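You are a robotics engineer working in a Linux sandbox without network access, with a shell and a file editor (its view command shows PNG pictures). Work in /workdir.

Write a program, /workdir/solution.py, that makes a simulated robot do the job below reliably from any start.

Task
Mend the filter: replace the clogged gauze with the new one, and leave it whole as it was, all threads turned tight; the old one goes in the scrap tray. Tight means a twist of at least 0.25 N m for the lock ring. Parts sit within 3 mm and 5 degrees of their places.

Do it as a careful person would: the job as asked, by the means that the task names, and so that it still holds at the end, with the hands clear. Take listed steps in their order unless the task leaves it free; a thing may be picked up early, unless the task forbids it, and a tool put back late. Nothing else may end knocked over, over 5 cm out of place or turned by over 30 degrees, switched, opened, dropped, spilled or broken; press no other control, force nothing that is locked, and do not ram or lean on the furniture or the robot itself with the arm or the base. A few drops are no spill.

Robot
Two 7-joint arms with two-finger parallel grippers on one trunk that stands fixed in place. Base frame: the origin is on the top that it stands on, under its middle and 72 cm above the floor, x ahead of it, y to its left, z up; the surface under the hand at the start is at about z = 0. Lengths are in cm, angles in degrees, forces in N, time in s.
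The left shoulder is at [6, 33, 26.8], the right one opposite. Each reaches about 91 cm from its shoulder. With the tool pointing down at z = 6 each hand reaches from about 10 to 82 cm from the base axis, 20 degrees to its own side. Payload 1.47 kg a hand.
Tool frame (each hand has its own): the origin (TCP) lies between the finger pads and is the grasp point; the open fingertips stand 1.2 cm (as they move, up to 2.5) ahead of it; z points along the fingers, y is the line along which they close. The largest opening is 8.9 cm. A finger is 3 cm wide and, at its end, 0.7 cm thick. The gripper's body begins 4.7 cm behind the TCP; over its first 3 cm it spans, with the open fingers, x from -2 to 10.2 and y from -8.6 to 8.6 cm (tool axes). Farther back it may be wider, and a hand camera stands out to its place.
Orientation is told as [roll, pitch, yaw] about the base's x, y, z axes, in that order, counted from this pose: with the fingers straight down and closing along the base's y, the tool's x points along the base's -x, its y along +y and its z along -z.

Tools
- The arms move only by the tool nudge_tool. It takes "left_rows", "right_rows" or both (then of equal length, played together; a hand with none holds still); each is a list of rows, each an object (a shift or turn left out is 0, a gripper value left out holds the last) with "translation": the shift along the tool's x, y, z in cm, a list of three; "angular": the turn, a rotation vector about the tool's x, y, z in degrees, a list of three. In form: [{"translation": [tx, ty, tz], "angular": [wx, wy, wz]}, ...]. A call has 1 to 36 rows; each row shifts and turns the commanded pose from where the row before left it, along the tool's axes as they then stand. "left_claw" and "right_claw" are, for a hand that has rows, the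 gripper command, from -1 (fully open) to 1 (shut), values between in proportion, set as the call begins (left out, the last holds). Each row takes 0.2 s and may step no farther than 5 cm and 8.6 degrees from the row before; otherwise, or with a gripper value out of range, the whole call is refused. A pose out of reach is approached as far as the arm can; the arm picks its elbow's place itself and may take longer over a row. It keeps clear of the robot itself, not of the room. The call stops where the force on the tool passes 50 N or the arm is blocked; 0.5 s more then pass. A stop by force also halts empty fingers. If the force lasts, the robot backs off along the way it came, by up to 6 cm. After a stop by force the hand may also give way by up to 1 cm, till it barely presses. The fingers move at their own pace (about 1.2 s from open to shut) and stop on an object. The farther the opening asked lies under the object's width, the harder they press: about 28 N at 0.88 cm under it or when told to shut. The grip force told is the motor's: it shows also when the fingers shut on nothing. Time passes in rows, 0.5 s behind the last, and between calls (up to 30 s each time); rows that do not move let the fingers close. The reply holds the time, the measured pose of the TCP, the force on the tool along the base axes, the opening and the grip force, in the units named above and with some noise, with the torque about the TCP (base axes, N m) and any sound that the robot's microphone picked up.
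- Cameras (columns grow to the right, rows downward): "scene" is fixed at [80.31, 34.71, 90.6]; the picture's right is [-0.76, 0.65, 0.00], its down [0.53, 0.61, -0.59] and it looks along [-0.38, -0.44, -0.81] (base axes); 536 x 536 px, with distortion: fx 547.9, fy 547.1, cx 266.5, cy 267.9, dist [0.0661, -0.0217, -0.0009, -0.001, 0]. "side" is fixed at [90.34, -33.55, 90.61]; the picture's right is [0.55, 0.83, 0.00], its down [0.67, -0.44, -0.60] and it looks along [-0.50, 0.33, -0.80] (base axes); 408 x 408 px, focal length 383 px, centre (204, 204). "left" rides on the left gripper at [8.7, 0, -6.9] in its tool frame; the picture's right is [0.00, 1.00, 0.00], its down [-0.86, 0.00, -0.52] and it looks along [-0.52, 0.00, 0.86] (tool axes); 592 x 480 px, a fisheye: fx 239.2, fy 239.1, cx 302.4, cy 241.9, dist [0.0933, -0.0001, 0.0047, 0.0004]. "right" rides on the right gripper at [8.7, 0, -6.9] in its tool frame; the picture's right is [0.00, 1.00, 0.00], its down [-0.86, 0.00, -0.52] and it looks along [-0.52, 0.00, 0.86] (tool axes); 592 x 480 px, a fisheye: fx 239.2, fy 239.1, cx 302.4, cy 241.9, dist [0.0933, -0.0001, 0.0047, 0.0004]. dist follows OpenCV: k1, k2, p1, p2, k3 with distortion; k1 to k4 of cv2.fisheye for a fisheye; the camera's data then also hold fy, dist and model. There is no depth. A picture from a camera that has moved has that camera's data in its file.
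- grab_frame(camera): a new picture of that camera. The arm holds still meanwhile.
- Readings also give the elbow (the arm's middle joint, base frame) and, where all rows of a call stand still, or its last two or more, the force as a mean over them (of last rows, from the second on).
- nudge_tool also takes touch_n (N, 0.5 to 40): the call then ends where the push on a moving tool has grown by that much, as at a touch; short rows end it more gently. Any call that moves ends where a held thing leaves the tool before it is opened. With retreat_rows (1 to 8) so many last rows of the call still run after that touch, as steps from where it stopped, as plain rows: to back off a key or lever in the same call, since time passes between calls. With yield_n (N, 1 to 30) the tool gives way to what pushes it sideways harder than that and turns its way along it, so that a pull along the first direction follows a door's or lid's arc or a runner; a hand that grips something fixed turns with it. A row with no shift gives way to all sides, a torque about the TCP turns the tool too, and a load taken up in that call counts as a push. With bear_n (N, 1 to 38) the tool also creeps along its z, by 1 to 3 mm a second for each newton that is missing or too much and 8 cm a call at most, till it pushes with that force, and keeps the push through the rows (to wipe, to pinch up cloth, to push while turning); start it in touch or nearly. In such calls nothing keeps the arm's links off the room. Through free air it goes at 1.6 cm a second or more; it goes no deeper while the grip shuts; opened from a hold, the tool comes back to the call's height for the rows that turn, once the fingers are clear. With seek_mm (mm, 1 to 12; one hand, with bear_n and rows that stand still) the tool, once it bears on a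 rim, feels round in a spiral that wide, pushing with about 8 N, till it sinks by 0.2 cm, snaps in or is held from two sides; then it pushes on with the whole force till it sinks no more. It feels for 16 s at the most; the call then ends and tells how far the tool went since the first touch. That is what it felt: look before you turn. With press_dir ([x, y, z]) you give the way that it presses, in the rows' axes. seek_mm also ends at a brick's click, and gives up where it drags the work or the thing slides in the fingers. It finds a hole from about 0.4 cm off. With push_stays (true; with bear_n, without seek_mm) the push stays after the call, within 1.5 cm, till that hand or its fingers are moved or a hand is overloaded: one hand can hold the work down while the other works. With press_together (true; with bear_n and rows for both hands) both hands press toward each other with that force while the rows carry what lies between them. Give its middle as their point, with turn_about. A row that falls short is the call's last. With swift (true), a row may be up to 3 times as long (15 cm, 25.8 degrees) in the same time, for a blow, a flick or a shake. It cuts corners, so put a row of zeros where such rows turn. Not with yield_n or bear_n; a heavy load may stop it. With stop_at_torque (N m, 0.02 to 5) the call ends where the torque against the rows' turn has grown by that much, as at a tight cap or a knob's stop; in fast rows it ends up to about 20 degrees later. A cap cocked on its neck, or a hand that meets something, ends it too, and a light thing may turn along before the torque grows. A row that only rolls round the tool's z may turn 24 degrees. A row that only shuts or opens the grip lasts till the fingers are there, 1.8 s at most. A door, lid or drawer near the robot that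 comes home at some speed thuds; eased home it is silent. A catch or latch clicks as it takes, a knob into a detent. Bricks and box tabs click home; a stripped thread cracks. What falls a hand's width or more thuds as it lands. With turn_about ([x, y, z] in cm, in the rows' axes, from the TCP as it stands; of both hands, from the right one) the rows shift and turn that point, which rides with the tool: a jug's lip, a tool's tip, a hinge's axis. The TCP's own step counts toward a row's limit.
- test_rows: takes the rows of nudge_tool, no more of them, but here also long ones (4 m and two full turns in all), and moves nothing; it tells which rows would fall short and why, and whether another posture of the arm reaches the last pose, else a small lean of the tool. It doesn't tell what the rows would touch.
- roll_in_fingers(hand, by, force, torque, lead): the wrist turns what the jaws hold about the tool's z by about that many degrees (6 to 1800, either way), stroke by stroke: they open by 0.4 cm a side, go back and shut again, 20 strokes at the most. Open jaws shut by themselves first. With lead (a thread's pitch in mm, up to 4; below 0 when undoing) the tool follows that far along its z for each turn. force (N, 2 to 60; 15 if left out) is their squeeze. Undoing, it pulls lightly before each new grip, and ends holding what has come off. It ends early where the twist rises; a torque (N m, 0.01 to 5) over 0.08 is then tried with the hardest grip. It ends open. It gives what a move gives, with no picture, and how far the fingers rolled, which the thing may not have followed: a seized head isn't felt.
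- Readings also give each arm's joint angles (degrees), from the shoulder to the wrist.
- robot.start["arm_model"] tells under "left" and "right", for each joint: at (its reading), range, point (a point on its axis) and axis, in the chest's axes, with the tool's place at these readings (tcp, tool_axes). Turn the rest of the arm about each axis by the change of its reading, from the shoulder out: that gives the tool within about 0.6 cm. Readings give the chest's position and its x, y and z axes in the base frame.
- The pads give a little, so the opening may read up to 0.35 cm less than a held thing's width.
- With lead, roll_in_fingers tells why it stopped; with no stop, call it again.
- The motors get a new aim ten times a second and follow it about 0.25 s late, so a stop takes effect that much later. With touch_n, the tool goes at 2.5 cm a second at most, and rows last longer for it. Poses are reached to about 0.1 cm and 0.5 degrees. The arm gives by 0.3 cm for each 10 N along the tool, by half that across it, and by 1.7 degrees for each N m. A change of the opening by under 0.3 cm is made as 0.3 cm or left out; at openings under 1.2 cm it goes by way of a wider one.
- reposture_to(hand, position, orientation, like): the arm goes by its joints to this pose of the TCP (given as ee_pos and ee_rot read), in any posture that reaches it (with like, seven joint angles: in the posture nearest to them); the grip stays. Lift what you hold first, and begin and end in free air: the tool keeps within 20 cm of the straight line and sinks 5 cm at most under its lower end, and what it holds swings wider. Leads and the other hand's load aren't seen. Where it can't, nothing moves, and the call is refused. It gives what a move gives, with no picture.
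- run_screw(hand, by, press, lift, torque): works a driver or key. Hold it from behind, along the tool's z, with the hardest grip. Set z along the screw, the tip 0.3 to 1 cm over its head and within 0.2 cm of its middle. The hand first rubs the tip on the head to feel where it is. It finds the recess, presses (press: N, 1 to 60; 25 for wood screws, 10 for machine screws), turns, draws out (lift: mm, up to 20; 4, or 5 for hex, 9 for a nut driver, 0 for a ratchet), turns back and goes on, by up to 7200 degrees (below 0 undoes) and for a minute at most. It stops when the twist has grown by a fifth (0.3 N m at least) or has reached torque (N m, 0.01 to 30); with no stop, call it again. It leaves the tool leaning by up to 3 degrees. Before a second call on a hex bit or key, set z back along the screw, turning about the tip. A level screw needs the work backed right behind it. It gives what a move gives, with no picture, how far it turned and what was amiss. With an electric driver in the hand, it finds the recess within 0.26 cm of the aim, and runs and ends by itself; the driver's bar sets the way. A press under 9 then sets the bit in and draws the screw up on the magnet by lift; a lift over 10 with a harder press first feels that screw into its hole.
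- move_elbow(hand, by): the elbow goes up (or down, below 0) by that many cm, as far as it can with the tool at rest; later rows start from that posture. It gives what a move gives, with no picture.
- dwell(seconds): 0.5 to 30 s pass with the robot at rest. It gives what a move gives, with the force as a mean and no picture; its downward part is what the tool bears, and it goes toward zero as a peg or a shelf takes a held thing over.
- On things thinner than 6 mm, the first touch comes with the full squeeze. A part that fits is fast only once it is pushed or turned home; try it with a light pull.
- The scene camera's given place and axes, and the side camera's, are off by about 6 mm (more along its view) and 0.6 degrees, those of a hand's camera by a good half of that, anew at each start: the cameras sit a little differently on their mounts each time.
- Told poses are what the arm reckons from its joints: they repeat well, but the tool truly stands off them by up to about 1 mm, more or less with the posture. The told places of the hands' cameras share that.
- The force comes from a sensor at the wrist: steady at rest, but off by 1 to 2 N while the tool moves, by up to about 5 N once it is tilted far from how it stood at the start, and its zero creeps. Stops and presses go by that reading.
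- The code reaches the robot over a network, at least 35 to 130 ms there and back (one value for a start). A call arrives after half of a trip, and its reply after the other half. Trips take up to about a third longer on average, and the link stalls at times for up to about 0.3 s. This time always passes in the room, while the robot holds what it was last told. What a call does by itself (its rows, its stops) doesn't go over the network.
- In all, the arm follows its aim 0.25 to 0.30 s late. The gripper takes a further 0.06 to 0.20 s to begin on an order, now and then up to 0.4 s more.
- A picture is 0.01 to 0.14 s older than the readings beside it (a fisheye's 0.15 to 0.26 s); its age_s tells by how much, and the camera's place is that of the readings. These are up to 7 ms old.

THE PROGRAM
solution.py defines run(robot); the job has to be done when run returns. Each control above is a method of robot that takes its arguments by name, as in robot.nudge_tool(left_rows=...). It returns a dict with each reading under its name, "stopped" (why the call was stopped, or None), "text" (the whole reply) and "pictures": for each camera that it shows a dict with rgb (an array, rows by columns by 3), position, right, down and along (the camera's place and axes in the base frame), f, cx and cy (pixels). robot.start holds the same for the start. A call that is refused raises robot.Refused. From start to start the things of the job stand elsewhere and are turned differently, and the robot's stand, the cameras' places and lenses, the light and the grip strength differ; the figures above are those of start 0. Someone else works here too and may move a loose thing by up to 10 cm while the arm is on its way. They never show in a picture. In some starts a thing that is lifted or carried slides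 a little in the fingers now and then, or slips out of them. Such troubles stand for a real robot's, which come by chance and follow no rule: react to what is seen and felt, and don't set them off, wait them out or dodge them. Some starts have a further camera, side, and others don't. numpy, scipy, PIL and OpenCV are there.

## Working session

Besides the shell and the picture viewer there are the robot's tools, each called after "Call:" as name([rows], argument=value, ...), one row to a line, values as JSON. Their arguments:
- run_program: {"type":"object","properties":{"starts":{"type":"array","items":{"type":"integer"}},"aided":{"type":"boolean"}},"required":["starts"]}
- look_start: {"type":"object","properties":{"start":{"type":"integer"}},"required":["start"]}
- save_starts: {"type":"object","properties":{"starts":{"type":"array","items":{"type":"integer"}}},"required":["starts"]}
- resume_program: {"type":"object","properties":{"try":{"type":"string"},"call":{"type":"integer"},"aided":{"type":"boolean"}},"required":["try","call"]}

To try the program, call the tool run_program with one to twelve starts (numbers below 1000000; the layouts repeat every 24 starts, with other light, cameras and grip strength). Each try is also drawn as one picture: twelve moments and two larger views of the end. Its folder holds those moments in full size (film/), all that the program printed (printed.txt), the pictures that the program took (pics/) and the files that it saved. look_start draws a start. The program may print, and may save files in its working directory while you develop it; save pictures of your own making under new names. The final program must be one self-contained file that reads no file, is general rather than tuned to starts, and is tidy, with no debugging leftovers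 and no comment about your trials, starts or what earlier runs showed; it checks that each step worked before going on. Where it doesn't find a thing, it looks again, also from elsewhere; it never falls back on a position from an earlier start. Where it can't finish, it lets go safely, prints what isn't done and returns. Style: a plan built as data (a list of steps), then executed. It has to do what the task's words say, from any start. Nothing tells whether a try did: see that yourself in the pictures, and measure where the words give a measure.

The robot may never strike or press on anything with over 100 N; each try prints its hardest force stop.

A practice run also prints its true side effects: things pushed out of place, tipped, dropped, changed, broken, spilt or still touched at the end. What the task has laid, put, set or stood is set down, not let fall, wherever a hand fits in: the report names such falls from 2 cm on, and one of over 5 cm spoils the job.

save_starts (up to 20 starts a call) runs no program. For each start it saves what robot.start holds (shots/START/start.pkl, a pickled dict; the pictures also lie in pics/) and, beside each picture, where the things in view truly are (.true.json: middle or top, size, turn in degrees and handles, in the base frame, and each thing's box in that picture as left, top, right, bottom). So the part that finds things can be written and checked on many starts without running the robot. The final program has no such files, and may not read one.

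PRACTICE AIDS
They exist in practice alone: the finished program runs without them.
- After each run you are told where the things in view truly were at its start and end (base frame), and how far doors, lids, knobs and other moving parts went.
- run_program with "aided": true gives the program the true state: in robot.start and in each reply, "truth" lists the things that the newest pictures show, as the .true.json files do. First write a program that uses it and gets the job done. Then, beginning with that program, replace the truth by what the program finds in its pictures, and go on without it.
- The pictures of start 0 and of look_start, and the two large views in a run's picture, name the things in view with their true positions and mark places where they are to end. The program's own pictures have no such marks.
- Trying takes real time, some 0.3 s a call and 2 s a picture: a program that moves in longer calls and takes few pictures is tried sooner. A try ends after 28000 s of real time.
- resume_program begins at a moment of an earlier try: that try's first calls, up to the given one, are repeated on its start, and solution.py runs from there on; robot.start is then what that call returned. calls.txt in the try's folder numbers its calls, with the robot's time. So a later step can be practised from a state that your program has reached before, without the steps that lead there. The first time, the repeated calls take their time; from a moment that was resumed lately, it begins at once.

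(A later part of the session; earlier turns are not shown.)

```bash
cd /workdir; L(){ awk "/$2/{p=1} p" runs/034_start$1/log.txt | grep -v "posture off" | head -$3 | cut -c1-200; echo ------; }; L 36 "STEP fit the canister" 75;  L 27 "STEP break" 12; L 27 "STEP fit the magnet" 60; L 45 "STEP put the magnet" 14
```

```text
#370 t571 STEP fit the canister and ring
#370 t571 hold right canister 0.0
   took right option -60.0 slack 2.6 [ 93.   1.   1. 127.  -1.  52. -25.] strain 3
#375 t580 measure canister canister expected [ 0.12 15.98] 7.8 true [ 0.  16.   7.8  0. ] error [0.14 0.  ] found [ 0.14 16.  ] score 0.47
#386 inhand canister lean 0.0 off [-0.03 -0.07 -0.05] tilt 0 width 4.23
   took right option -135.0 slack 1.3 [ 83.   5.  -1. 108.   0.  66.  37.] strain 1
#391 inhand canister lean 0.0 off [ 0.01 -0.01 -0.01] tilt 0 width 4.23
#391 t610 measure filter baffle expected [15.99 19.87] 13.9 true [15.9 20.  13.9  0. ] error [ 0.23 -0.13] found [16.13 19.87] score 0.44
#396 t625 put canister [0. 0.] short 0.58
#402 t632 put canister [0.13 0.  ] short 0.84
#414 t644 put canister [0.07 0.11] short 0.88
#418 t649 put canister [-0.06  0.11] short 0.46
#430 t662 put canister [-0.13  0.  ] short 0.74
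#442 t674 put canister [-0.07 -0.11] short 0.74
#454 t686 put canister [ 0.07 -0.11] short 0.81
#466 t699 put canister [0.26 0.  ] short 0.78
#478 t712 put canister [0.21 0.15] short 0.73
#490 t724 put canister [0.08 0.25] short 0.68
#496 t731 put canister [-0.08  0.25] short 0.69
#508 t743 put canister [-0.21  0.15] short 0.74
#520 t756 put canister [-0.26  0.  ] short 0.75
#532 t768 put canister [-0.21 -0.15] short 0.77
#544 t780 put canister [-0.08 -0.25] short 0.81
#556 t792 put canister [ 0.08 -0.25] short 0.89
#568 t805 put canister [ 0.21 -0.15] short 0.87
#580 t817 put canister [0.4 0. ] short 0.91
#592 t830 put canister [0.36 0.17] short 0.91
#604 t842 put canister [0.25 0.31] short 0.9
#616 t854 put canister [0.09 0.39] short 0.85
#624 t862 put canister [-0.09  0.39] short 0.83
#636 t875 put canister [-0.25  0.31] short 0.81
#648 t887 put canister [-0.36  0.17] short 0.85
#660 t899 put canister [-0.4  0. ] short 0.89
#672 t912 put canister [-0.36 -0.17] short 0.94
#684 t924 put canister [-0.25 -0.31] short 0.97
#696 t937 put canister [-0.09 -0.39] short 0.92
#708 t949 put canister [ 0.09 -0.39] short 0.95
#720 t962 put canister [ 0.25 -0.31] short 1.02
#732 t974 put canister [ 0.36 -0.17] short 1.01
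   took right option -60.0 slack 3.0 [ 78.   1.  16. 127.  -0.  52. -25.] strain 33
#739 inhand canister lean 0.0 off [-0.13 -0.08  0.97] tilt 1 width 4.23
#739 t987 measure canister None expected [ 0. 16.] 0.0 true None error None found [ 0. 16.] score 0.00
#745 t994 put canister [0. 0.] short 0.97
#755 t1005 put canister [0.13 0.  ] short 0.95
#767 t1018 put canister [0.07 0.11] short 0.97
#771 t1023 put canister [-0.06  0.11] short 1.0
#777 t1030 put canister [-0.13  0.  ] short 0.98
#787 t1040 put canister [-0.07 -0.11] short 0.97
#791 t1045 put canister [ 0.07 -0.11] short 0.98
#797 t1052 put canister [0.26 0.  ] short 0.96
#807 t1063 put canister [0.21 0.15] short 0.98
#811 t1068 put canister [0.08 0.25] short 0.93
#823 t1081 put canister [-0.08  0.25] short 0.96
#827 t1086 put canister [-0.21  0.15] short 0.94
#831 t1090 put canister [-0.26  0.  ] short 0.93
#835 t1095 put canister [-0.21 -0.15] short 0.95
#841 t1102 put canister [-0.08 -0.25] short 0.91
#853 t1115 put canister [ 0.08 -0.25] short 0.91
#857 t1120 put canister [ 0.21 -0.15] short 0.94
#869 t1132 put canister [0.4 0. ] short 0.93
#873 t1137 put canister [0.36 0.17] short 0.93
#879 t1144 put canister [0.25 0.31] short 0.92
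#887 t1153 put canister [0.09 0.39] short 0.91
#891 t1158 put canister [-0.09  0.39] short 0.92
#901 t1169 put canister [-0.25  0.31] short 0.92
#913 t1182 put canister [-0.36  0.17] short 0.91
#919 t1188 put canister [-0.4  0. ] short 0.9
#923 t1194 put canister [-0.36 -0.17] short 0.89
#933 t1204 put canister [-0.25 -0.31] short 0.9
#937 t1209 put canister [-0.09 -0.39] short 0.92
#943 t1216 put canister [ 0.09 -0.39] short 0.93
#951 t1225 put canister [ 0.25 -0.31] short 0.91
#963 t1238 put canister [ 0.36 -0.17] short 0.89
#965 t1244 STEP fit the canister and ring
------
#92 t145 STEP break the lock ring loose
   took right option -45.0 slack 4.0 [  36.  -31.  -28.  154.   24.   81. -129.] strain 56
#97 t153 measure filter canister expected [ 20.77 -15.03] 15.2 true [ 21.  -15.   15.2   0. ] error [-0.15  0.07] found [ 20.85 -14.93] score 0.46
#104 t165 STEP break the lock ring loose
   took right option -45.0 slack 4.0 [  36.  -31.  -28.  154.   24.   80. -130.] strain 57
#108 t169 measure filter canister expected [ 20.85 -14.93] 15.2 true [ 21.  -15.   15.2   0. ] error [-0.15  0.05] found [ 20.85 -14.95] score 0.38
#119 t184 twist [0.02 0.02 0.01]
#124 t196 STEP run the lock ring off
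   took left option 120.0 slack 3.1 [ 72.   6.   1. 108.   0.  66.  13.] strain 1
#134 t215 measure filter canister expected [ 20.85 -14.95] 15.2 true [ 21.  -15.   15.2   0. ] error [ 0.03 -0.09] found [ 21.03 -15.09] score 0.44
#145 t238 stroke 300 10.92 None [ 88.  16. -16. 118.   6.  46. 158.]
#151 t255 stroke 300 11.07 None [ 84.  15. -12. 118.   4.  47. 160.]
------
#460 t744 STEP fit the magnet rod
#460 t744 hold right magnet rod -25.0
   took right option 150.0 slack 1.4 [-41. -54.  11. 168.   6.  91.  -8.] strain 30
#468 t760 measure stand knob expected [ 16.7  -38.82] 6.6 true [ 16.9 -39.    6.6   0. ] error [-0.12  0.14] found [ 16.78 -38.86] score 0.37
#481 inhand magnet rod lean -25.0 off [ 0.23  0.04 -0.1 ] tilt 1 width 2.35
   took right option -150.0 slack 10.8 [ 46. -30.  -2. 138.   5.  96.  15.] strain 12
#487 inhand magnet rod lean -25.0 off [ 0.22  0.   -0.08] tilt 1 width 2.35
#487 t787 measure filter canister expected [ 21.21 -15.03] 15.2 true [ 21.1 -15.   15.2   0. ] error [-0.17  0.03] found [ 20.93 -14.97] score 0.46
#491 t792 put magnet rod [0. 0.] short 4.19
#495 t797 put magnet rod [0.13 0.  ] short 4.27
#499 t802 put magnet rod [0.07 0.11] short 4.24
#511 t815 put magnet rod [-0.06  0.11] short 4.15
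#515 t820 put magnet rod [-0.13  0.  ] short 4.18
#525 t831 put magnet rod [-0.07 -0.11] short 4.11
#533 t839 put magnet rod [ 0.07 -0.11] short 4.11
#539 t846 put magnet rod [0.26 0.  ] short 4.23
#543 t851 put magnet rod [0.21 0.15] short 4.44
#551 t859 put magnet rod [0.08 0.25] short 4.29
#561 t870 put magnet rod [-0.08  0.25] short 4.31
#567 t876 put magnet rod [-0.21  0.15] short 4.38
#571 t881 put magnet rod [-0.26  0.  ] short 4.38
#575 t886 put magnet rod [-0.21 -0.15] short 4.38
#583 t894 put magnet rod [-0.08 -0.25] short 4.31
#593 t905 put magnet rod [ 0.08 -0.25] short 4.21
#599 t912 put magnet rod [ 0.21 -0.15] short 4.3
#603 t916 put magnet rod [0.4 0. ] short 4.27
#607 t921 put magnet rod [0.36 0.17] short 4.36
#611 t925 put magnet rod [0.25 0.31] short 4.43
#615 t930 put magnet rod [0.09 0.39] short 4.4
#619 t934 put magnet rod [-0.09  0.39] short 4.4
#623 t939 put magnet rod [-0.25  0.31] short 4.42
#627 t944 put magnet rod [-0.36  0.17] short 4.4
#631 t948 put magnet rod [-0.4  0. ] short 4.39
#635 t953 put magnet rod [-0.36 -0.17] short 4.38
#639 t958 put magnet rod [-0.25 -0.31] short 4.34
#645 t964 put magnet rod [-0.09 -0.39] short 4.36
#649 t968 put magnet rod [ 0.09 -0.39] short 4.39
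#657 t977 put magnet rod [ 0.25 -0.31] short 4.29
#661 t982 put magnet rod [ 0.36 -0.17] short 4.38
   took right option 150.0 slack 1.4 [-38. -54.   9. 168.   5.  90.  -6.] strain 24
#667 inhand magnet rod lean -25.0 off [ 0.05  0.03 -0.07] tilt 3 width 2.35
#667 t990 measure stand stand expected [ 16.78 -38.86] 3.0 true [ 17.  -39.1   3.    0. ] error [-0.26  0.14] found [ 16.74 -38.96] score 0.51
#677 t1001 put magnet rod [0. 0.] short 2.47
#689 t1013 put magnet rod [0.13 0.  ] short 2.44
#693 t1018 put magnet rod [0.07 0.11] short 2.47
#697 t1023 put magnet rod [-0.06  0.11] short 2.48
#701 t1028 put magnet rod [-0.13  0.  ] short 2.48
#705 t1033 put magnet rod [-0.07 -0.11] short 2.48
#709 t1038 put magnet rod [ 0.07 -0.11] short 2.44
#715 t1048 put magnet rod [0.26 0.  ] short -0.02
   took right option 150.0 slack 1.4 [-29. -53.  -0. 168.   0.  90.   1.] strain 1
#721 t1054 measure stand knob expected [ 16.74 -38.96] 6.6 true [ 17.  -39.    6.6   0. ] error [-0.24  0.18] found [ 16.76 -38.82] score 0.38
#721 t1054 STEP fit the magnet rod
#721 t1054 hold right magnet rod -25.0
   took right option 150.0 slack 1.4 [-38. -54.   8. 168.   5.  91.  -5.] strain 23
#725 t1059 measure stand knob expected [ 16.76 -38.82] 6.6 true [ 17.  -39.    6.6   0. ] error [-0.2   0.12] found [ 16.8  -38.88] score 0.36
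#736 inhand magnet rod lean -25.0 off [ 0.19 -0.03 -0.14] tilt 1 width 2.35
   took right option -150.0 slack 10.7 [ 48. -30.  -3. 139.   5.  96.  16.] strain 11
#741 inhand magnet rod lean -25.0 off [ 0.21 -0.04 -0.15] tilt 0 width 2.35
#741 t1082 measure filter canister expected [ 20.93 -14.97] 15.2 true [ 21.1 -15.   15.2   0. ] error [-0.19  0.01] found [ 20.91 -14.99] score 0.46
------
#66 t102 STEP put the magnet rod in its stand
#66 t102 hold right magnet rod 0.0
   took right option 45.0 slack 4.4 [  84.    4.    4.  108.   -0.   69. -136.] strain 9
#70 t108 measure filter knob expected [ 5.91 14.99] 16.9 true [ 6.  15.  16.9  0. ] error [-0.03  0.05] found [ 5.97 15.05] score 0.42
#89 inhand magnet rod lean 0.0 off [-0.01  0.04  0.45] tilt 0 width 2.39
   took right option 75.0 slack 1.2 [ 109.  -40.   -9.  163.   -7.   57. -149.] strain 25
#94 inhand magnet rod lean 0.0 off [-0.05 -0.01  0.51] tilt 0 width 2.39
#94 t137 measure stand stand expected [ 1.  -9.5] 3.0 true [ 2. -9.  3.  0.] error [-0.12  0.08] found [ 1.88 -8.92] score 0.54
#98 t145 put magnet rod [0. 0.] short 0.45
#102 t150 put magnet rod [0.13 0.  ] short 0.44
#108 t157 put magnet rod [0.07 0.11] short 0.45
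#116 t165 put magnet rod [-0.06  0.11] short 0.44
#122 t172 put magnet rod [-0.13  0.  ] short 0.46
#126 t177 put magnet rod [-0.07 -0.11] short 0.44
------
```

```bash
cd /workdir; wc -l src/*.py dev/*.py; cat src/5_job.py
```

```text
   175 src/1_body.py
   158 src/2_room.py
   262 src/3_sight.py
   194 src/4_drive.py
   497 src/5_job.py
   100 dev/aid.py
    15 dev/cam0.py
    23 dev/col.py
     9 dev/common.py
    14 dev/e1.py
    24 dev/e10.py
     9 dev/e11.py
     7 dev/e12.py
    16 dev/e13.py
     9 dev/e14.py
    19 dev/e15.py
    27 dev/e16.py
    38 dev/e17.py
    23 dev/e18.py
    14 dev/e19.py
    11 dev/e2.py
    12 dev/e20.py
    12 dev/e21.py
    13 dev/e22.py
    10 dev/e3.py
    11 dev/e4.py
    15 dev/e5.py
    13 dev/e6.py
    19 dev/e7.py
    33 dev/e8.py
     6 dev/e9.py
    10 dev/f1.py
    10 dev/f2.py
    23 dev/f3.py
    65 dev/fake.py
     9 dev/fit1.py
    18 dev/fit2.py
    13 dev/fkcheck.py
    12 dev/held.py
    41 dev/kin0.py
    73 dev/lib.py
    11 dev/list.py
    11 dev/mont.py
    35 dev/ov.py
    14 dev/ov2.py
    12 dev/prof.py
    17 dev/rect.py
     5 dev/shape.py
    22 dev/t1.py
    22 dev/t2.py
    22 dev/t2b.py
    23 dev/t3.py
    14 dev/t4.py
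    16 dev/t5.py
    20 dev/t6.py
    29 dev/t7.py
    21 dev/t8.py
    20 dev/t9.py
    19 dev/tab.py
    11 dev/tile.py
     9 dev/truth.py
    13 dev/x0.py
    14 dev/x1.py
    15 dev/x2.py
  2457 total


# ---------------------------------------------------------------- the job

# width: where it is gripped; bite: how far the fingertips reach below its top; radius and length: of its
# outline as it hangs in the hand; seat and height: its top in the filter and over what it is set down on.
Part = namedtuple("Part", "name shape width bite radius length seat height")
ROD = Part("magnet rod", "knob", 2.4, 1.45, 1.2, 6.1, 16.9, 6.6)
CANISTER = Part("canister", "canister", 4.35, 3.55, 3.0, 9.0, 15.2, 7.8)
BAFFLE = Part("flow baffle", "baffle", 3.15, 0.8, 1.6, 1.8, 13.9, 1.8)
OLD_GAUZE = Part("clogged gauze", "gauze", 2.9, 2.75, 1.5, 5.8, 12.8, 5.8)
NEW_GAUZE = Part("new gauze", "gauze", 2.9, 2.75, 1.5, 5.8, 12.8, 5.8)

# The places that take parts: the shape and the height of their mouth, and the blocks that they fill.
MOUTHS = {"filter": ("cup", 8.2), "stand": ("stand", 3.0), "tray": (None, 0.4)}
FIXTURES = {"filter": [(0, 8.2, 2.8), (BOARD_HALF, 1.5), ((8.0, 0.0), 6.0, 1.8)],
            "stand": [(0, 3.0, 2.4)], "tray": [(TRAY_HALF, 2.5)]}
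RING_WIDTH, RING_SWING, RING_RUN, RING_TIGHT = 5.9, 20, 1250, 0.45
FINGERTIP, OPENING = 2.4, 2.2
LEANS = (0.0, 20.0, -25.0, 45.0, 55.0)
LOOSEN, TIGHTEN = 1, -1

# top: the middle of the upright part's top in the tool frame.
Hold = namedtuple("Hold", "hand part lean top")


def hold_on(hand, part, lean):
    """The hold that takes an upright part with the lowest corner of the pads."""
    slant = np.sin(np.radians(lean))
    depth = part.bite - 1.5 * abs(slant) * (1 - abs(slant))
    return Hold(hand, part, lean, depth * tool_axes(0.0, lean)[2] + (-1.5 * slant, 0, FINGERTIP))


def load_of(hold):
    """The held part as a capsule in the tool frame."""
    part, down = hold.part, -tool_axes(0.0, hold.lean)[2]
    depths = min(part.radius, part.length / 2), max(part.length - 0.7 * part.radius, part.length / 2)
    return [(*(hold.top + down * depth for depth in depths), part.radius + 0.2)]


def top_at(part, place):
    return part.seat if place == "filter" else part.height + (place == "tray") * MOUTHS["tray"][1]


def rise(part):
    """How far a part is lifted straight up."""
    return 9.0 - FINGERTIP + part.bite


def held_pose(hold, xy, top, yaw):
    """The tool's pose that has the top of the held part at a spot."""
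    axes = tool_axes(yaw, hold.lean)
    return at_height(xy, top) - axes @ hold.top, axes


def look_pose(xy, z, yaw, lean=0.0, aside=0.0):
    """The tool's pose at a height from which its camera looks at a spot."""
    aside = aside + np.maximum(10 * np.sin(np.radians(lean)), 0)
    return at_height(xy + aside[..., None] * heading(yaw), z), tool_axes(yaw, lean)


def ring_pose(xy, azimuth, back=0.0, lift=0.0):
    """The tool's pose that holds the lock ring from the side."""
    axes = tool_axes(azimuth, 45.0)
    return at_height(xy + back * heading(azimuth), 7.7 + lift) - 0.3 * axes[..., 0] - axes[..., 2], axes


def sweep(xy, yaw, turns):
    """The tool's poses as its fingertips on the lock ring go from each of some turns to the next."""
    angles = [a for ends in zip(turns, turns[1:]) for a in np.linspace(*ends, int(np.ptp(ends) / 30), endpoint=False)]
    return [(at_height(xy, 10.8), tool_axes(yaw + angle)) for angle in angles + [turns[-1]]]


def spiral():
    """Small offsets in the order in which they are tried."""
    yield np.zeros(2)
    for radius, count in ((0.13, 6), (0.26, 10), (0.4, 14)):
        yield from radius * heading(np.arange(count) * 360 / count)


class Job:
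    def __init__(self, robot):
        self.drv = Driver(robot)
        self.room = self.drv.room
        self.views = [self.drv.view(camera, picture) for camera, picture in robot.start["pictures"].items()]
        self.fixed_cameras = [camera for camera in robot.start["pictures"] if camera not in HANDS]
        self.places = {}  # the filter, the stand, the tray and each part's spot on the table: x, y, turn
        self.where = {**dict.fromkeys((OLD_GAUZE, BAFFLE, CANISTER, ROD), "filter"), NEW_GAUZE: NEW_GAUZE.name}
        self.last_hand = None

    # ------------------------------------------------------------ finding things

    def furnish(self):
        """Tell the room what stands where."""
        blocks = {name: [(place, *block) for block in FIXTURES[name]]
                  for name, place in self.places.items() if name in FIXTURES}
        for part, name in self.where.items():
            if name in self.places:
                blocks.setdefault(name, []).append((self.places[name], 0, top_at(part, name), part.radius))
        self.room.blocks = blocks

    def set_place(self, name, xy, angle=None):
        self.places[name] = np.r_[xy[:2], self.places[name][2] if angle is None else angle]
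        self.furnish()

    def survey(self):
        """Look over the table from above and note what stands where."""
        for hand in HANDS * 2 + (None,):
            self.room.table = find_table(self.views)
            self.room.leaflet = find_leaflet(self.views, self.room.table)
            self.drv.fence_in()
            if hand:
                self.look_around(hand, self.views, *self.room.table)
        self.search("filter", self.views, *self.room.table)
        self.turn_board(self.views)
        self.drv.choose_homes(self.places["filter"][:2])
        for name in ("tray", "stand", NEW_GAUZE.name):
            self.search(name, self.views, *self.room.table)

    def turn_board(self, views):
        xy = self.places["filter"][:2]
        self.set_place("filter", xy, find_turn(views, self.room, LOOKS["board"], xy))

    def look_around(self, hand, views, low, high):
        """Add a picture from high up of the part of an area that some views show least."""
        drv, arm = self.drv, self.drv.arms[hand]
        points = grid(np.maximum(low, self.room.table[0]) + 2, np.minimum(high, self.room.table[1]), 4.0)
        known = sum((v.sees(points) & ~self.room.hides(v.eye, points)) * (np.linalg.norm(points - v.eye, axis=2) < 65)
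                    for v in views).ravel()
        q = arm.random_postures(drv.rng, 3000)
        place, axes = arm.pose(q)
        slack = Space(arm, self.room, drv.balls(other_hand(hand)), drv.hand_balls(hand)).slack(q)
        good = (slack > 4) & between(place[:, 2], 32, 48) & (np.abs(q[:, [2, 4]]).max(1) < 50)
        if good.any():
            q, place, axes = q[good], place[good], axes[good]
            rays = points.reshape(-1, 3) - (place + axes @ (8.7, 0, -6.9))[:, None]
            ranges = np.linalg.norm(rays, axis=2)
            shown = (np.einsum("nij,nj->ni", rays, axes @ (-0.3, 0, 0.95)) > 0.72 * ranges) & (ranges < 65)
            effort = np.abs(q - drv.posture(hand))[:, :6].sum(1)
            drv.travel(hand, q[(shown @ 0.3 ** known / len(known) - effort / 5000).argmax()])
            views.append(drv.look(hand))

    def search(self, name, views, low, high):
        """Find a thing in an area, with more views if these do not show it."""
        for hand in HANDS * 3:
            score, place = find_thing(views, self.room, LOOKS[name], low, high, ignore=(name,))
            if score > 0.28:
                return self.set_place(name, place, place[2])
            self.look_around(hand, views, low, high)
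        raise Trouble(f"the {name} is not found")

    def find_again(self, name, view):
        """Find a thing that is not where it was, from new pictures alone."""
        views, xy = [view] + [self.drv.look(camera) for camera in self.fixed_cameras], self.places[name][:2]
        try:
            self.search(name, views, xy - 16, xy + 16)
        except Trouble:
            self.search(name, views, *self.room.table)

    def calibrate(self):
        """Learn how each hand's camera sits on its mount, from views of the rod's knob from several sides."""
        drv, views = self.drv, []
        options = np.array([(yaw, lean) for yaw in YAWS[::2] for lean in (0.0, 25.0)])
        for hand in sorted(set(HANDS) - set(drv.mounts)):
            sightings, apart = [], np.full(len(options), 180.0)
            drv.grip(hand, 6.0)
            for height in (10, 6, 13, 7, 10, 8, 12):
                xy = self.places["filter"][:2]
                work = Work(hand, lambda o: [look_pose(xy, ROD.seat + height, o[:, 0], o[:, 1])], options,
                            hand_shape(6.0), liking=apart / 50 - options[:, 1] / 20)
                if len(sightings) == 5 or drv.stance(work).slack < 0:
                    continue
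                apart = np.minimum(apart, np.abs(wrapped(options[:, 0] - drv.take(work)[0])))
                views.append(drv.look(hand))
                found = find_round(views[-1], ROD.shape, xy, ROD.seat, 3.0)
                if found is not None:
                    sightings.append((views[-1], at_height(found, ROD.seat)))
                    self.set_place("filter", found)
            if len(sightings) >= 4:
                mount, spots = fit_mount(sightings)
                if np.ptp(spots, axis=0).max() > 0.25:
                    raise Trouble(f"the {hand} camera's views of the knob do not agree")
                self.set_place("filter", spots.mean(0))
                drv.mounts[hand], self.last_hand = mount, hand
        if not drv.mounts:
            raise Trouble("no hand sees the knob")
        self.turn_board(self.views + views)

    def mouth(self, place):
        """The shape and the height of the topmost thing at a place."""
        tops = [(top_at(part, place), part.shape) for part, at in self.where.items() if at == place]
        return max(tops)[::-1] if tops else MOUTHS.get(place, (None, 0.0))

    def measure(self, view, place):
        """Where a close view shows a place to be, or None."""
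        xy, (shape, z) = self.places[place][:2], self.mouth(place)
        if shape:
            return find_round(view, shape, xy, z, 1.2 if place == "filter" else 3.0)
        if place == "tray":
            score, found = find_thing([view], self.room, LOOKS[place], xy - 16, xy + 16, ignore=(place,))
            return found[:2] if score > 0.28 else None
        points = grid(xy - 3, xy + 3, 0.5)
        return xy if (view.shows("other", points) * view.sees(points)).mean() < 0.2 else None

    def visit(self, place, work_at):
        """Bring a hand to where a work at a place begins, and measure the place; returns the option chosen."""
        for _ in range(4):
            work, expected = work_at(self.places[place][:2]), self.places[place][:2]
            option = self.drv.take(work)
            view = self.drv.look(work.hand)
            found = self.measure(view, place)
            if found is not None:
                self.set_place(place, found)
                if np.linalg.norm(found - expected) < 1.5:
                    return option
            elif place not in self.room.blocks:
                raise Trouble("the spot on the table is taken")
            elif place != "filter":
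                self.find_again(place, view)
        raise Trouble(f"the {place} is not seen as it should be")

    # ------------------------------------------------------------ moving parts

    def part_work(self, hold, place, xy, options=YAWS, liking=0.0):
        """The work of taking or leaving a part at a place; options are yaws, or spots with yaws."""
        part, top = hold.part, top_at(hold.part, place)

        def script(o):
            spot, yaw = (xy, o) if o.ndim == 1 else (o[:, :2], o[:, 2])
            return ([held_pose(hold, spot, top + share * rise(part), yaw) for share in (0, 0.5, 1)]
                    + [look_pose(spot, top + 9, yaw, hold.lean, 1.5 * part.radius)])

        return Work(hold.hand, script, options, hand_shape(part.width + OPENING) + load_of(hold), (place,), liking)

    def choose_hold(self, part, places):
        """The hold that has most room at some places, and that room."""
        choices = []
        for lean in LEANS:
            for hand in self.drv.mounts:
                hold = hold_on(hand, part, lean)
                stances = [self.drv.stance(self.part_work(hold, p, self.places[p][:2])) for p in places]
                worth = min(s.score for s in stances) + 0.4 * (hand == self.last_hand) - abs(lean) / 70
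                choices.append((worth, min(s.slack for s in stances), hold))
            _, slack, hold = max(choices, key=lambda choice: choice[0])
            if slack > 1.0:
                break
        return hold, slack

    def free_spot(self, hold):
        """A bare spot on the table for a part, near the filter and out of the way of the other work."""
        room, drv = self.room, self.drv
        points = grid(room.table[0] + 7, room.table[1] - 6, 3.0)
        bare = np.max([v.shows("table", points) * v.sees(points) for v in self.views], axis=0) > 0.5
        feet = np.vstack([Space.MAST[:4]] + [arm.link_balls[0] for arm in drv.arms.values()])
        apart = np.minimum.reduce([room.things_distance(points), room.walls_distance(points),
                                   gaps(points, np.zeros(points.shape[1]), feet[:, :3], feet[:, 3]).min(2)])
        spots, apart = points[bare & (apart > 6)][:, :2], apart[bare & (apart > 6)]
        liking = (np.minimum(apart, 10) - 0.4 * np.linalg.norm(spots - self.places["filter"][:2], axis=1)) / 5
        best = np.argsort(-liking)[:24]
        options = np.array([(*spots[i], yaw) for i in best for yaw in YAWS[::4]])
        work = self.part_work(hold, hold.part.name, None, options, np.repeat(liking[best], len(YAWS[::4])))
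        return drv.stance(work).option[:2]

    def carry(self, part, goal):
        """Take a part from where it is to the filter, the stand, the tray or the table."""
        if self.where[part] == goal:
            return
        hold, slack = self.choose_hold(part, [self.where[part]] + [goal] * (goal != "table"))
        if slack < 0 and goal != "table" and part != ROD:
            self.carry(part, "table")
            hold, _ = self.choose_hold(part, [self.where[part], goal])
        self.last_hand, origin = hold.hand, self.where[part]
        self.pick(hold)
        try:
            self.put(hold, goal)
        except Trouble:
            if self.where[part] is None:
                self.put(hold, origin if part == ROD else "table")
            raise

    def pick(self, hold):
        drv, hand, part, place = self.drv, hold.hand, hold.part, self.where[hold.part]
        drv.grip(hand, part.width + OPENING)
        yaw = self.visit(place, lambda xy: self.part_work(hold, place, xy))

        def pose(lift):
            return held_pose(hold, self.places[place][:2], top_at(part, place) + lift, yaw)

        drv.move(hand, *pose(rise(part)))
        try:
            drv.settle(hand, *pose(part.bite + 0.8), within=0.15)
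            if drv.move(hand, *pose(0), step=0.5, touch_n=3):
                raise Trouble(f"the fingers meet something at the {part.name}")
            drv.settle(hand, *pose(0))
            if abs(drv.grip(hand, part.width - 0.45) - part.width) > 0.25:
                raise Trouble(f"the {part.name} is not in the fingers")
            if part == BAFFLE and place == "filter":  # a twist frees it from the gauze that clings to it
                yaw += 23
                drv.move(hand, *pose(-0.08), turn_step=2.0)
            if (drv.move(hand, *pose(1.3), step=0.1, touch_n=5)
                    or drv.move(hand, *pose(rise(part)), step=0.5, touch_n=5)):
                drv.move(hand, *pose(0), step=0.15, touch_n=3)
                raise Trouble(f"the {part.name} does not come free")
        except Trouble:
            drv.grip(hand, part.width + OPENING)
            drv.move(hand, *pose(rise(part)), step=0.6)
            raise
        drv.load[hand], self.where[part] = load_of(hold), None
        if place == part.name:
            del self.places[place]
        self.furnish()

    def put(self, hold, goal):
        drv, hand, part = self.drv, hold.hand, hold.part
        place = part.name if goal == "table" else goal
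        if goal == "table":
            self.set_place(place, self.free_spot(hold), 0.0)
        yaw = self.visit(place, lambda xy: self.part_work(hold, place, xy))
        xy, top = self.places[place][:2], top_at(part, place)

        def pose(lift, offset=0.0):
            return held_pose(hold, xy + offset, top + lift, yaw)

        drv.move(hand, *pose(rise(part)))
        clear = self.mouth(place)[1] + part.length - top + 0.5
        for offset in spiral():
            drv.settle(hand, *pose(clear, offset))
            drv.move(hand, *pose(-0.5, offset), step=0.15, touch_n=2)
            short = drv.pose(hand)[0][2] - pose(0)[0][2]
            self.log("put", part.name, offset.round(2), "short", round(short, 2))
            if short < 0.4:
                break
            clear = min(clear, short + 0.35)
            drv.move(hand, *pose(short + 0.35, offset), step=0.1)
        else:
            drv.move(hand, *pose(rise(part)), step=0.5)
            raise Trouble(f"the {part.name} does not go in")
        drv.grip(hand, part.width + OPENING)
        drv.load[hand], self.where[part] = [], place
        self.furnish()
        drv.move(hand, *pose(part.bite + 0.8, offset), step=0.6)
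        drv.move(hand, *pose(rise(part)))
        self.visit(place, lambda xy: self.part_work(hold, place, xy, np.array([yaw])))

    # ------------------------------------------------------------ the lock ring

    def side_work(self, hand, xy, sense):
        """The work of turning the ring a little with a grip from the side; options are the wrist's azimuths."""
        way_out = ((0, 0), (3, 0), (3, 6), (3, 12))
        steps = [(sense * RING_SWING, *step) for step in way_out[::-1]] + [(0, *step) for step in way_out]
        return Work(hand, lambda o: [ring_pose(xy, o + swing, back, lift) for swing, back, lift in steps],
                    YAWS, hand_shape(7.5), ("filter",))

    def spin_work(self, hand, xy, stroke):
        """The work of spinning the ring from above; options are the yaws in the middle of a stroke."""
        return Work(hand, lambda o: (sweep(xy, o, (stroke / 2, -stroke / 2, 0))
                                     + [look_pose(xy, CANISTER.seat + height, o) for height in (2, 9)]),
                    YAWS[::2], hand_shape(5.3), ("filter",))

    def best_stance(self, work_of):
        """The best stance of either hand for a work at the filter, and that hand."""
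        stances = {hand: self.drv.stance(work_of(hand, self.places["filter"][:2])) for hand in self.drv.mounts}
        hand = max(stances, key=lambda hand: stances[hand].score + 0.3 * (hand == self.last_hand))
        return stances[hand], hand

    def twists(self, hand):
        """Some readings of the torque on a tool at rest about the filter's axis."""
        drv, readings = self.drv, []
        for _ in range(3):
            drv.rest()
            lever, force = (drv.pose(hand)[0][:2] - self.places["filter"][:2]) / 100, drv.read(hand, "contact_force")
            readings.append(drv.read(hand, "torque")[2] + lever[0] * force[1] - lever[1] * force[0])
        self.log("twist", np.round(readings, 2))
        return np.array(readings)

    def wrench_ring(self, sense):
        """Grip the ring from the side and break it loose or turn it tight."""
        drv = self.drv
        self.last_hand = hand = self.best_stance(lambda hand, xy: self.side_work(hand, xy, sense))[1]
        drv.grip(hand, 7.5)
        azimuth = self.visit("filter", lambda xy: self.side_work(hand, xy, sense))
        xy = self.places["filter"][:2]
        drv.settle(hand, *ring_pose(xy, azimuth, 3, 9), within=0.2)
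        try:
            if any(drv.move(hand, *ring_pose(xy, azimuth, back), step=0.5, touch_n=4) for back in (3, 0)):
                raise Trouble("the fingers meet something at the lock ring")
            drv.settle(hand, *ring_pose(xy, azimuth))
            zero, firm = self.twists(hand).mean(), 0
            if abs(drv.grip(hand, RING_WIDTH - 1.0) - RING_WIDTH) > 0.25:
                raise Trouble("the lock ring is not in the fingers")
            if sense == LOOSEN:
                azimuth += RING_SWING
                if drv.move(hand, *ring_pose(xy, azimuth), turn_step=1.0):
                    raise Trouble("the lock ring does not come loose")
                return
            for azimuth in azimuth - np.arange(1, RING_SWING + 1):
                drv.move(hand, *ring_pose(xy, azimuth))
                firm += np.sum(self.twists(hand) - zero > RING_TIGHT)
                if firm >= 3:
                    return
            raise Trouble("the lock ring does not get tight")
        finally:
            drv.grip(hand, 7.5)
            drv.move(hand, *ring_pose(xy, azimuth, 3, max(drv.pose(hand)[0][2] - ring_pose(xy, 0.0)[0][2], 0)), step=1.0)
            drv.move(hand, *ring_pose(xy, azimuth, 3, 12))

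    def spin_ring(self, sense):
        """Run the loose ring off, or down to its seat, with the fingertips on its top."""
        for stroke in (300, 240, 180, 120, 60):
            stance, hand = self.best_stance(lambda hand, xy: self.spin_work(hand, xy, stroke))
            if stance.slack > 1.0:
                break
        self.last_hand, turned = hand, 0
        while turned < (RING_RUN if sense == LOOSEN else 1.5 * RING_RUN):
            strokes, seated = self.stroke_ring(hand, sense, stroke, -(-RING_RUN // stroke) - turned // stroke)
            turned += strokes * stroke
            if seated:
                return
        if sense == TIGHTEN:
            raise Trouble("the lock ring does not come to its seat")

    def stroke_ring(self, hand, sense, stroke, count):
        """Spin the ring while the arm has room, by up to count strokes; returns how many, and if it is seated."""
        drv = self.drv
        drv.grip(hand, 5.3)
        yaw = self.visit("filter", lambda xy: self.spin_work(hand, xy, stroke))
        xy, half = self.places["filter"][:2], sense * stroke / 2
        space, at = drv.space(self.spin_work(hand, xy, stroke)), 0.0
        drv.settle(hand, *look_pose(xy, 18.5, yaw), within=0.1)
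        try:
            if drv.move(hand, *look_pose(xy, 12.2, yaw), step=0.5, touch_n=3):
                raise Trouble("the fingers meet the canister")
            drv.grip(hand, 4.95)
            for done in range(1, max(count, 1) + 1):
                drv.roll(hand, -half - at)
                at = -half
                drv.settle(hand, *look_pose(xy, 12.0, yaw + at), within=0.08)
                drv.move(hand, *look_pose(xy, 10.2, yaw + at), step=0.2, touch_n=3)
                stopped = drv.roll(hand, 2 * half, bear_n=6, **({"stop_at_torque": 0.12} if sense == TIGHTEN else {}))
                place, axes = drv.pose(hand)
                at = wrapped(np.degrees(np.arctan2(-axes[0, 1], axes[1, 1])) - yaw)
                self.log("stroke", stroke, round(place[2], 2), stopped, drv.posture(hand).round())
                drv.move(hand, *look_pose(xy, 12.2, yaw + at), step=0.4)
                if sense == TIGHTEN and stopped and place[2] < 10.95:
                    return done, True
                if space.follow(drv.posture(hand), sweep(xy, yaw, (at, -half, half)))[0] < 0:
                    break
            return done, False
        finally:
            drv.grip(hand, 5.6)
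            drv.move(hand, *look_pose(xy, CANISTER.seat + 9, yaw + at), step=1.5)

    def stand_clear(self):
        for hand in (self.last_hand, other_hand(self.last_hand)) if self.last_hand else ():
            self.drv.park(hand)

    def log(self, *words):
        pass


# After a trouble a step is tried again, beginning so many steps back.
Step = namedtuple("Step", "title action arguments back", defaults=((), 0))
PLAN = [
    Step("look over the table", Job.survey),
    Step("learn how the hand cameras sit", Job.calibrate),
    Step("put the magnet rod in its stand", Job.carry, (ROD, "stand")),
    Step("break the lock ring loose", Job.wrench_ring, (LOOSEN,)),
    Step("run the lock ring off", Job.spin_ring, (LOOSEN,)),
    Step("set the canister and ring aside", Job.carry, (CANISTER, "table"), back=1),
    Step("set the flow baffle aside", Job.carry, (BAFFLE, "table")),
    Step("put the clogged gauze in the scrap tray", Job.carry, (OLD_GAUZE, "tray")),
    Step("fit the new gauze", Job.carry, (NEW_GAUZE, "filter")),
    Step("fit the flow baffle", Job.carry, (BAFFLE, "filter")),
    Step("fit the canister and ring", Job.carry, (CANISTER, "filter")),
    Step("run the lock ring on", Job.spin_ring, (TIGHTEN,)),
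    Step("tighten the lock ring", Job.wrench_ring, (TIGHTEN,), back=1),
    Step("fit the magnet rod", Job.carry, (ROD, "filter")),
    Step("take the hands away", Job.stand_clear),
]


def run(robot):
    job, troubles, number = Job(robot), [0] * len(PLAN), 0
    while number < len(PLAN):
        step = PLAN[number]
        try:
            job.log("STEP", step.title)
            step.action(job, *step.arguments)
            number += 1
        except Trouble as trouble:
            troubles[number] += 1
            print(f"Trouble with the step '{step.title}': {trouble}.")
            if troubles[number] > 3:
                print("Not done: " + "; ".join(step.title for step in PLAN[number:]) + ".")
                return
            number -= step.back
    print("The filter is mended.")
```

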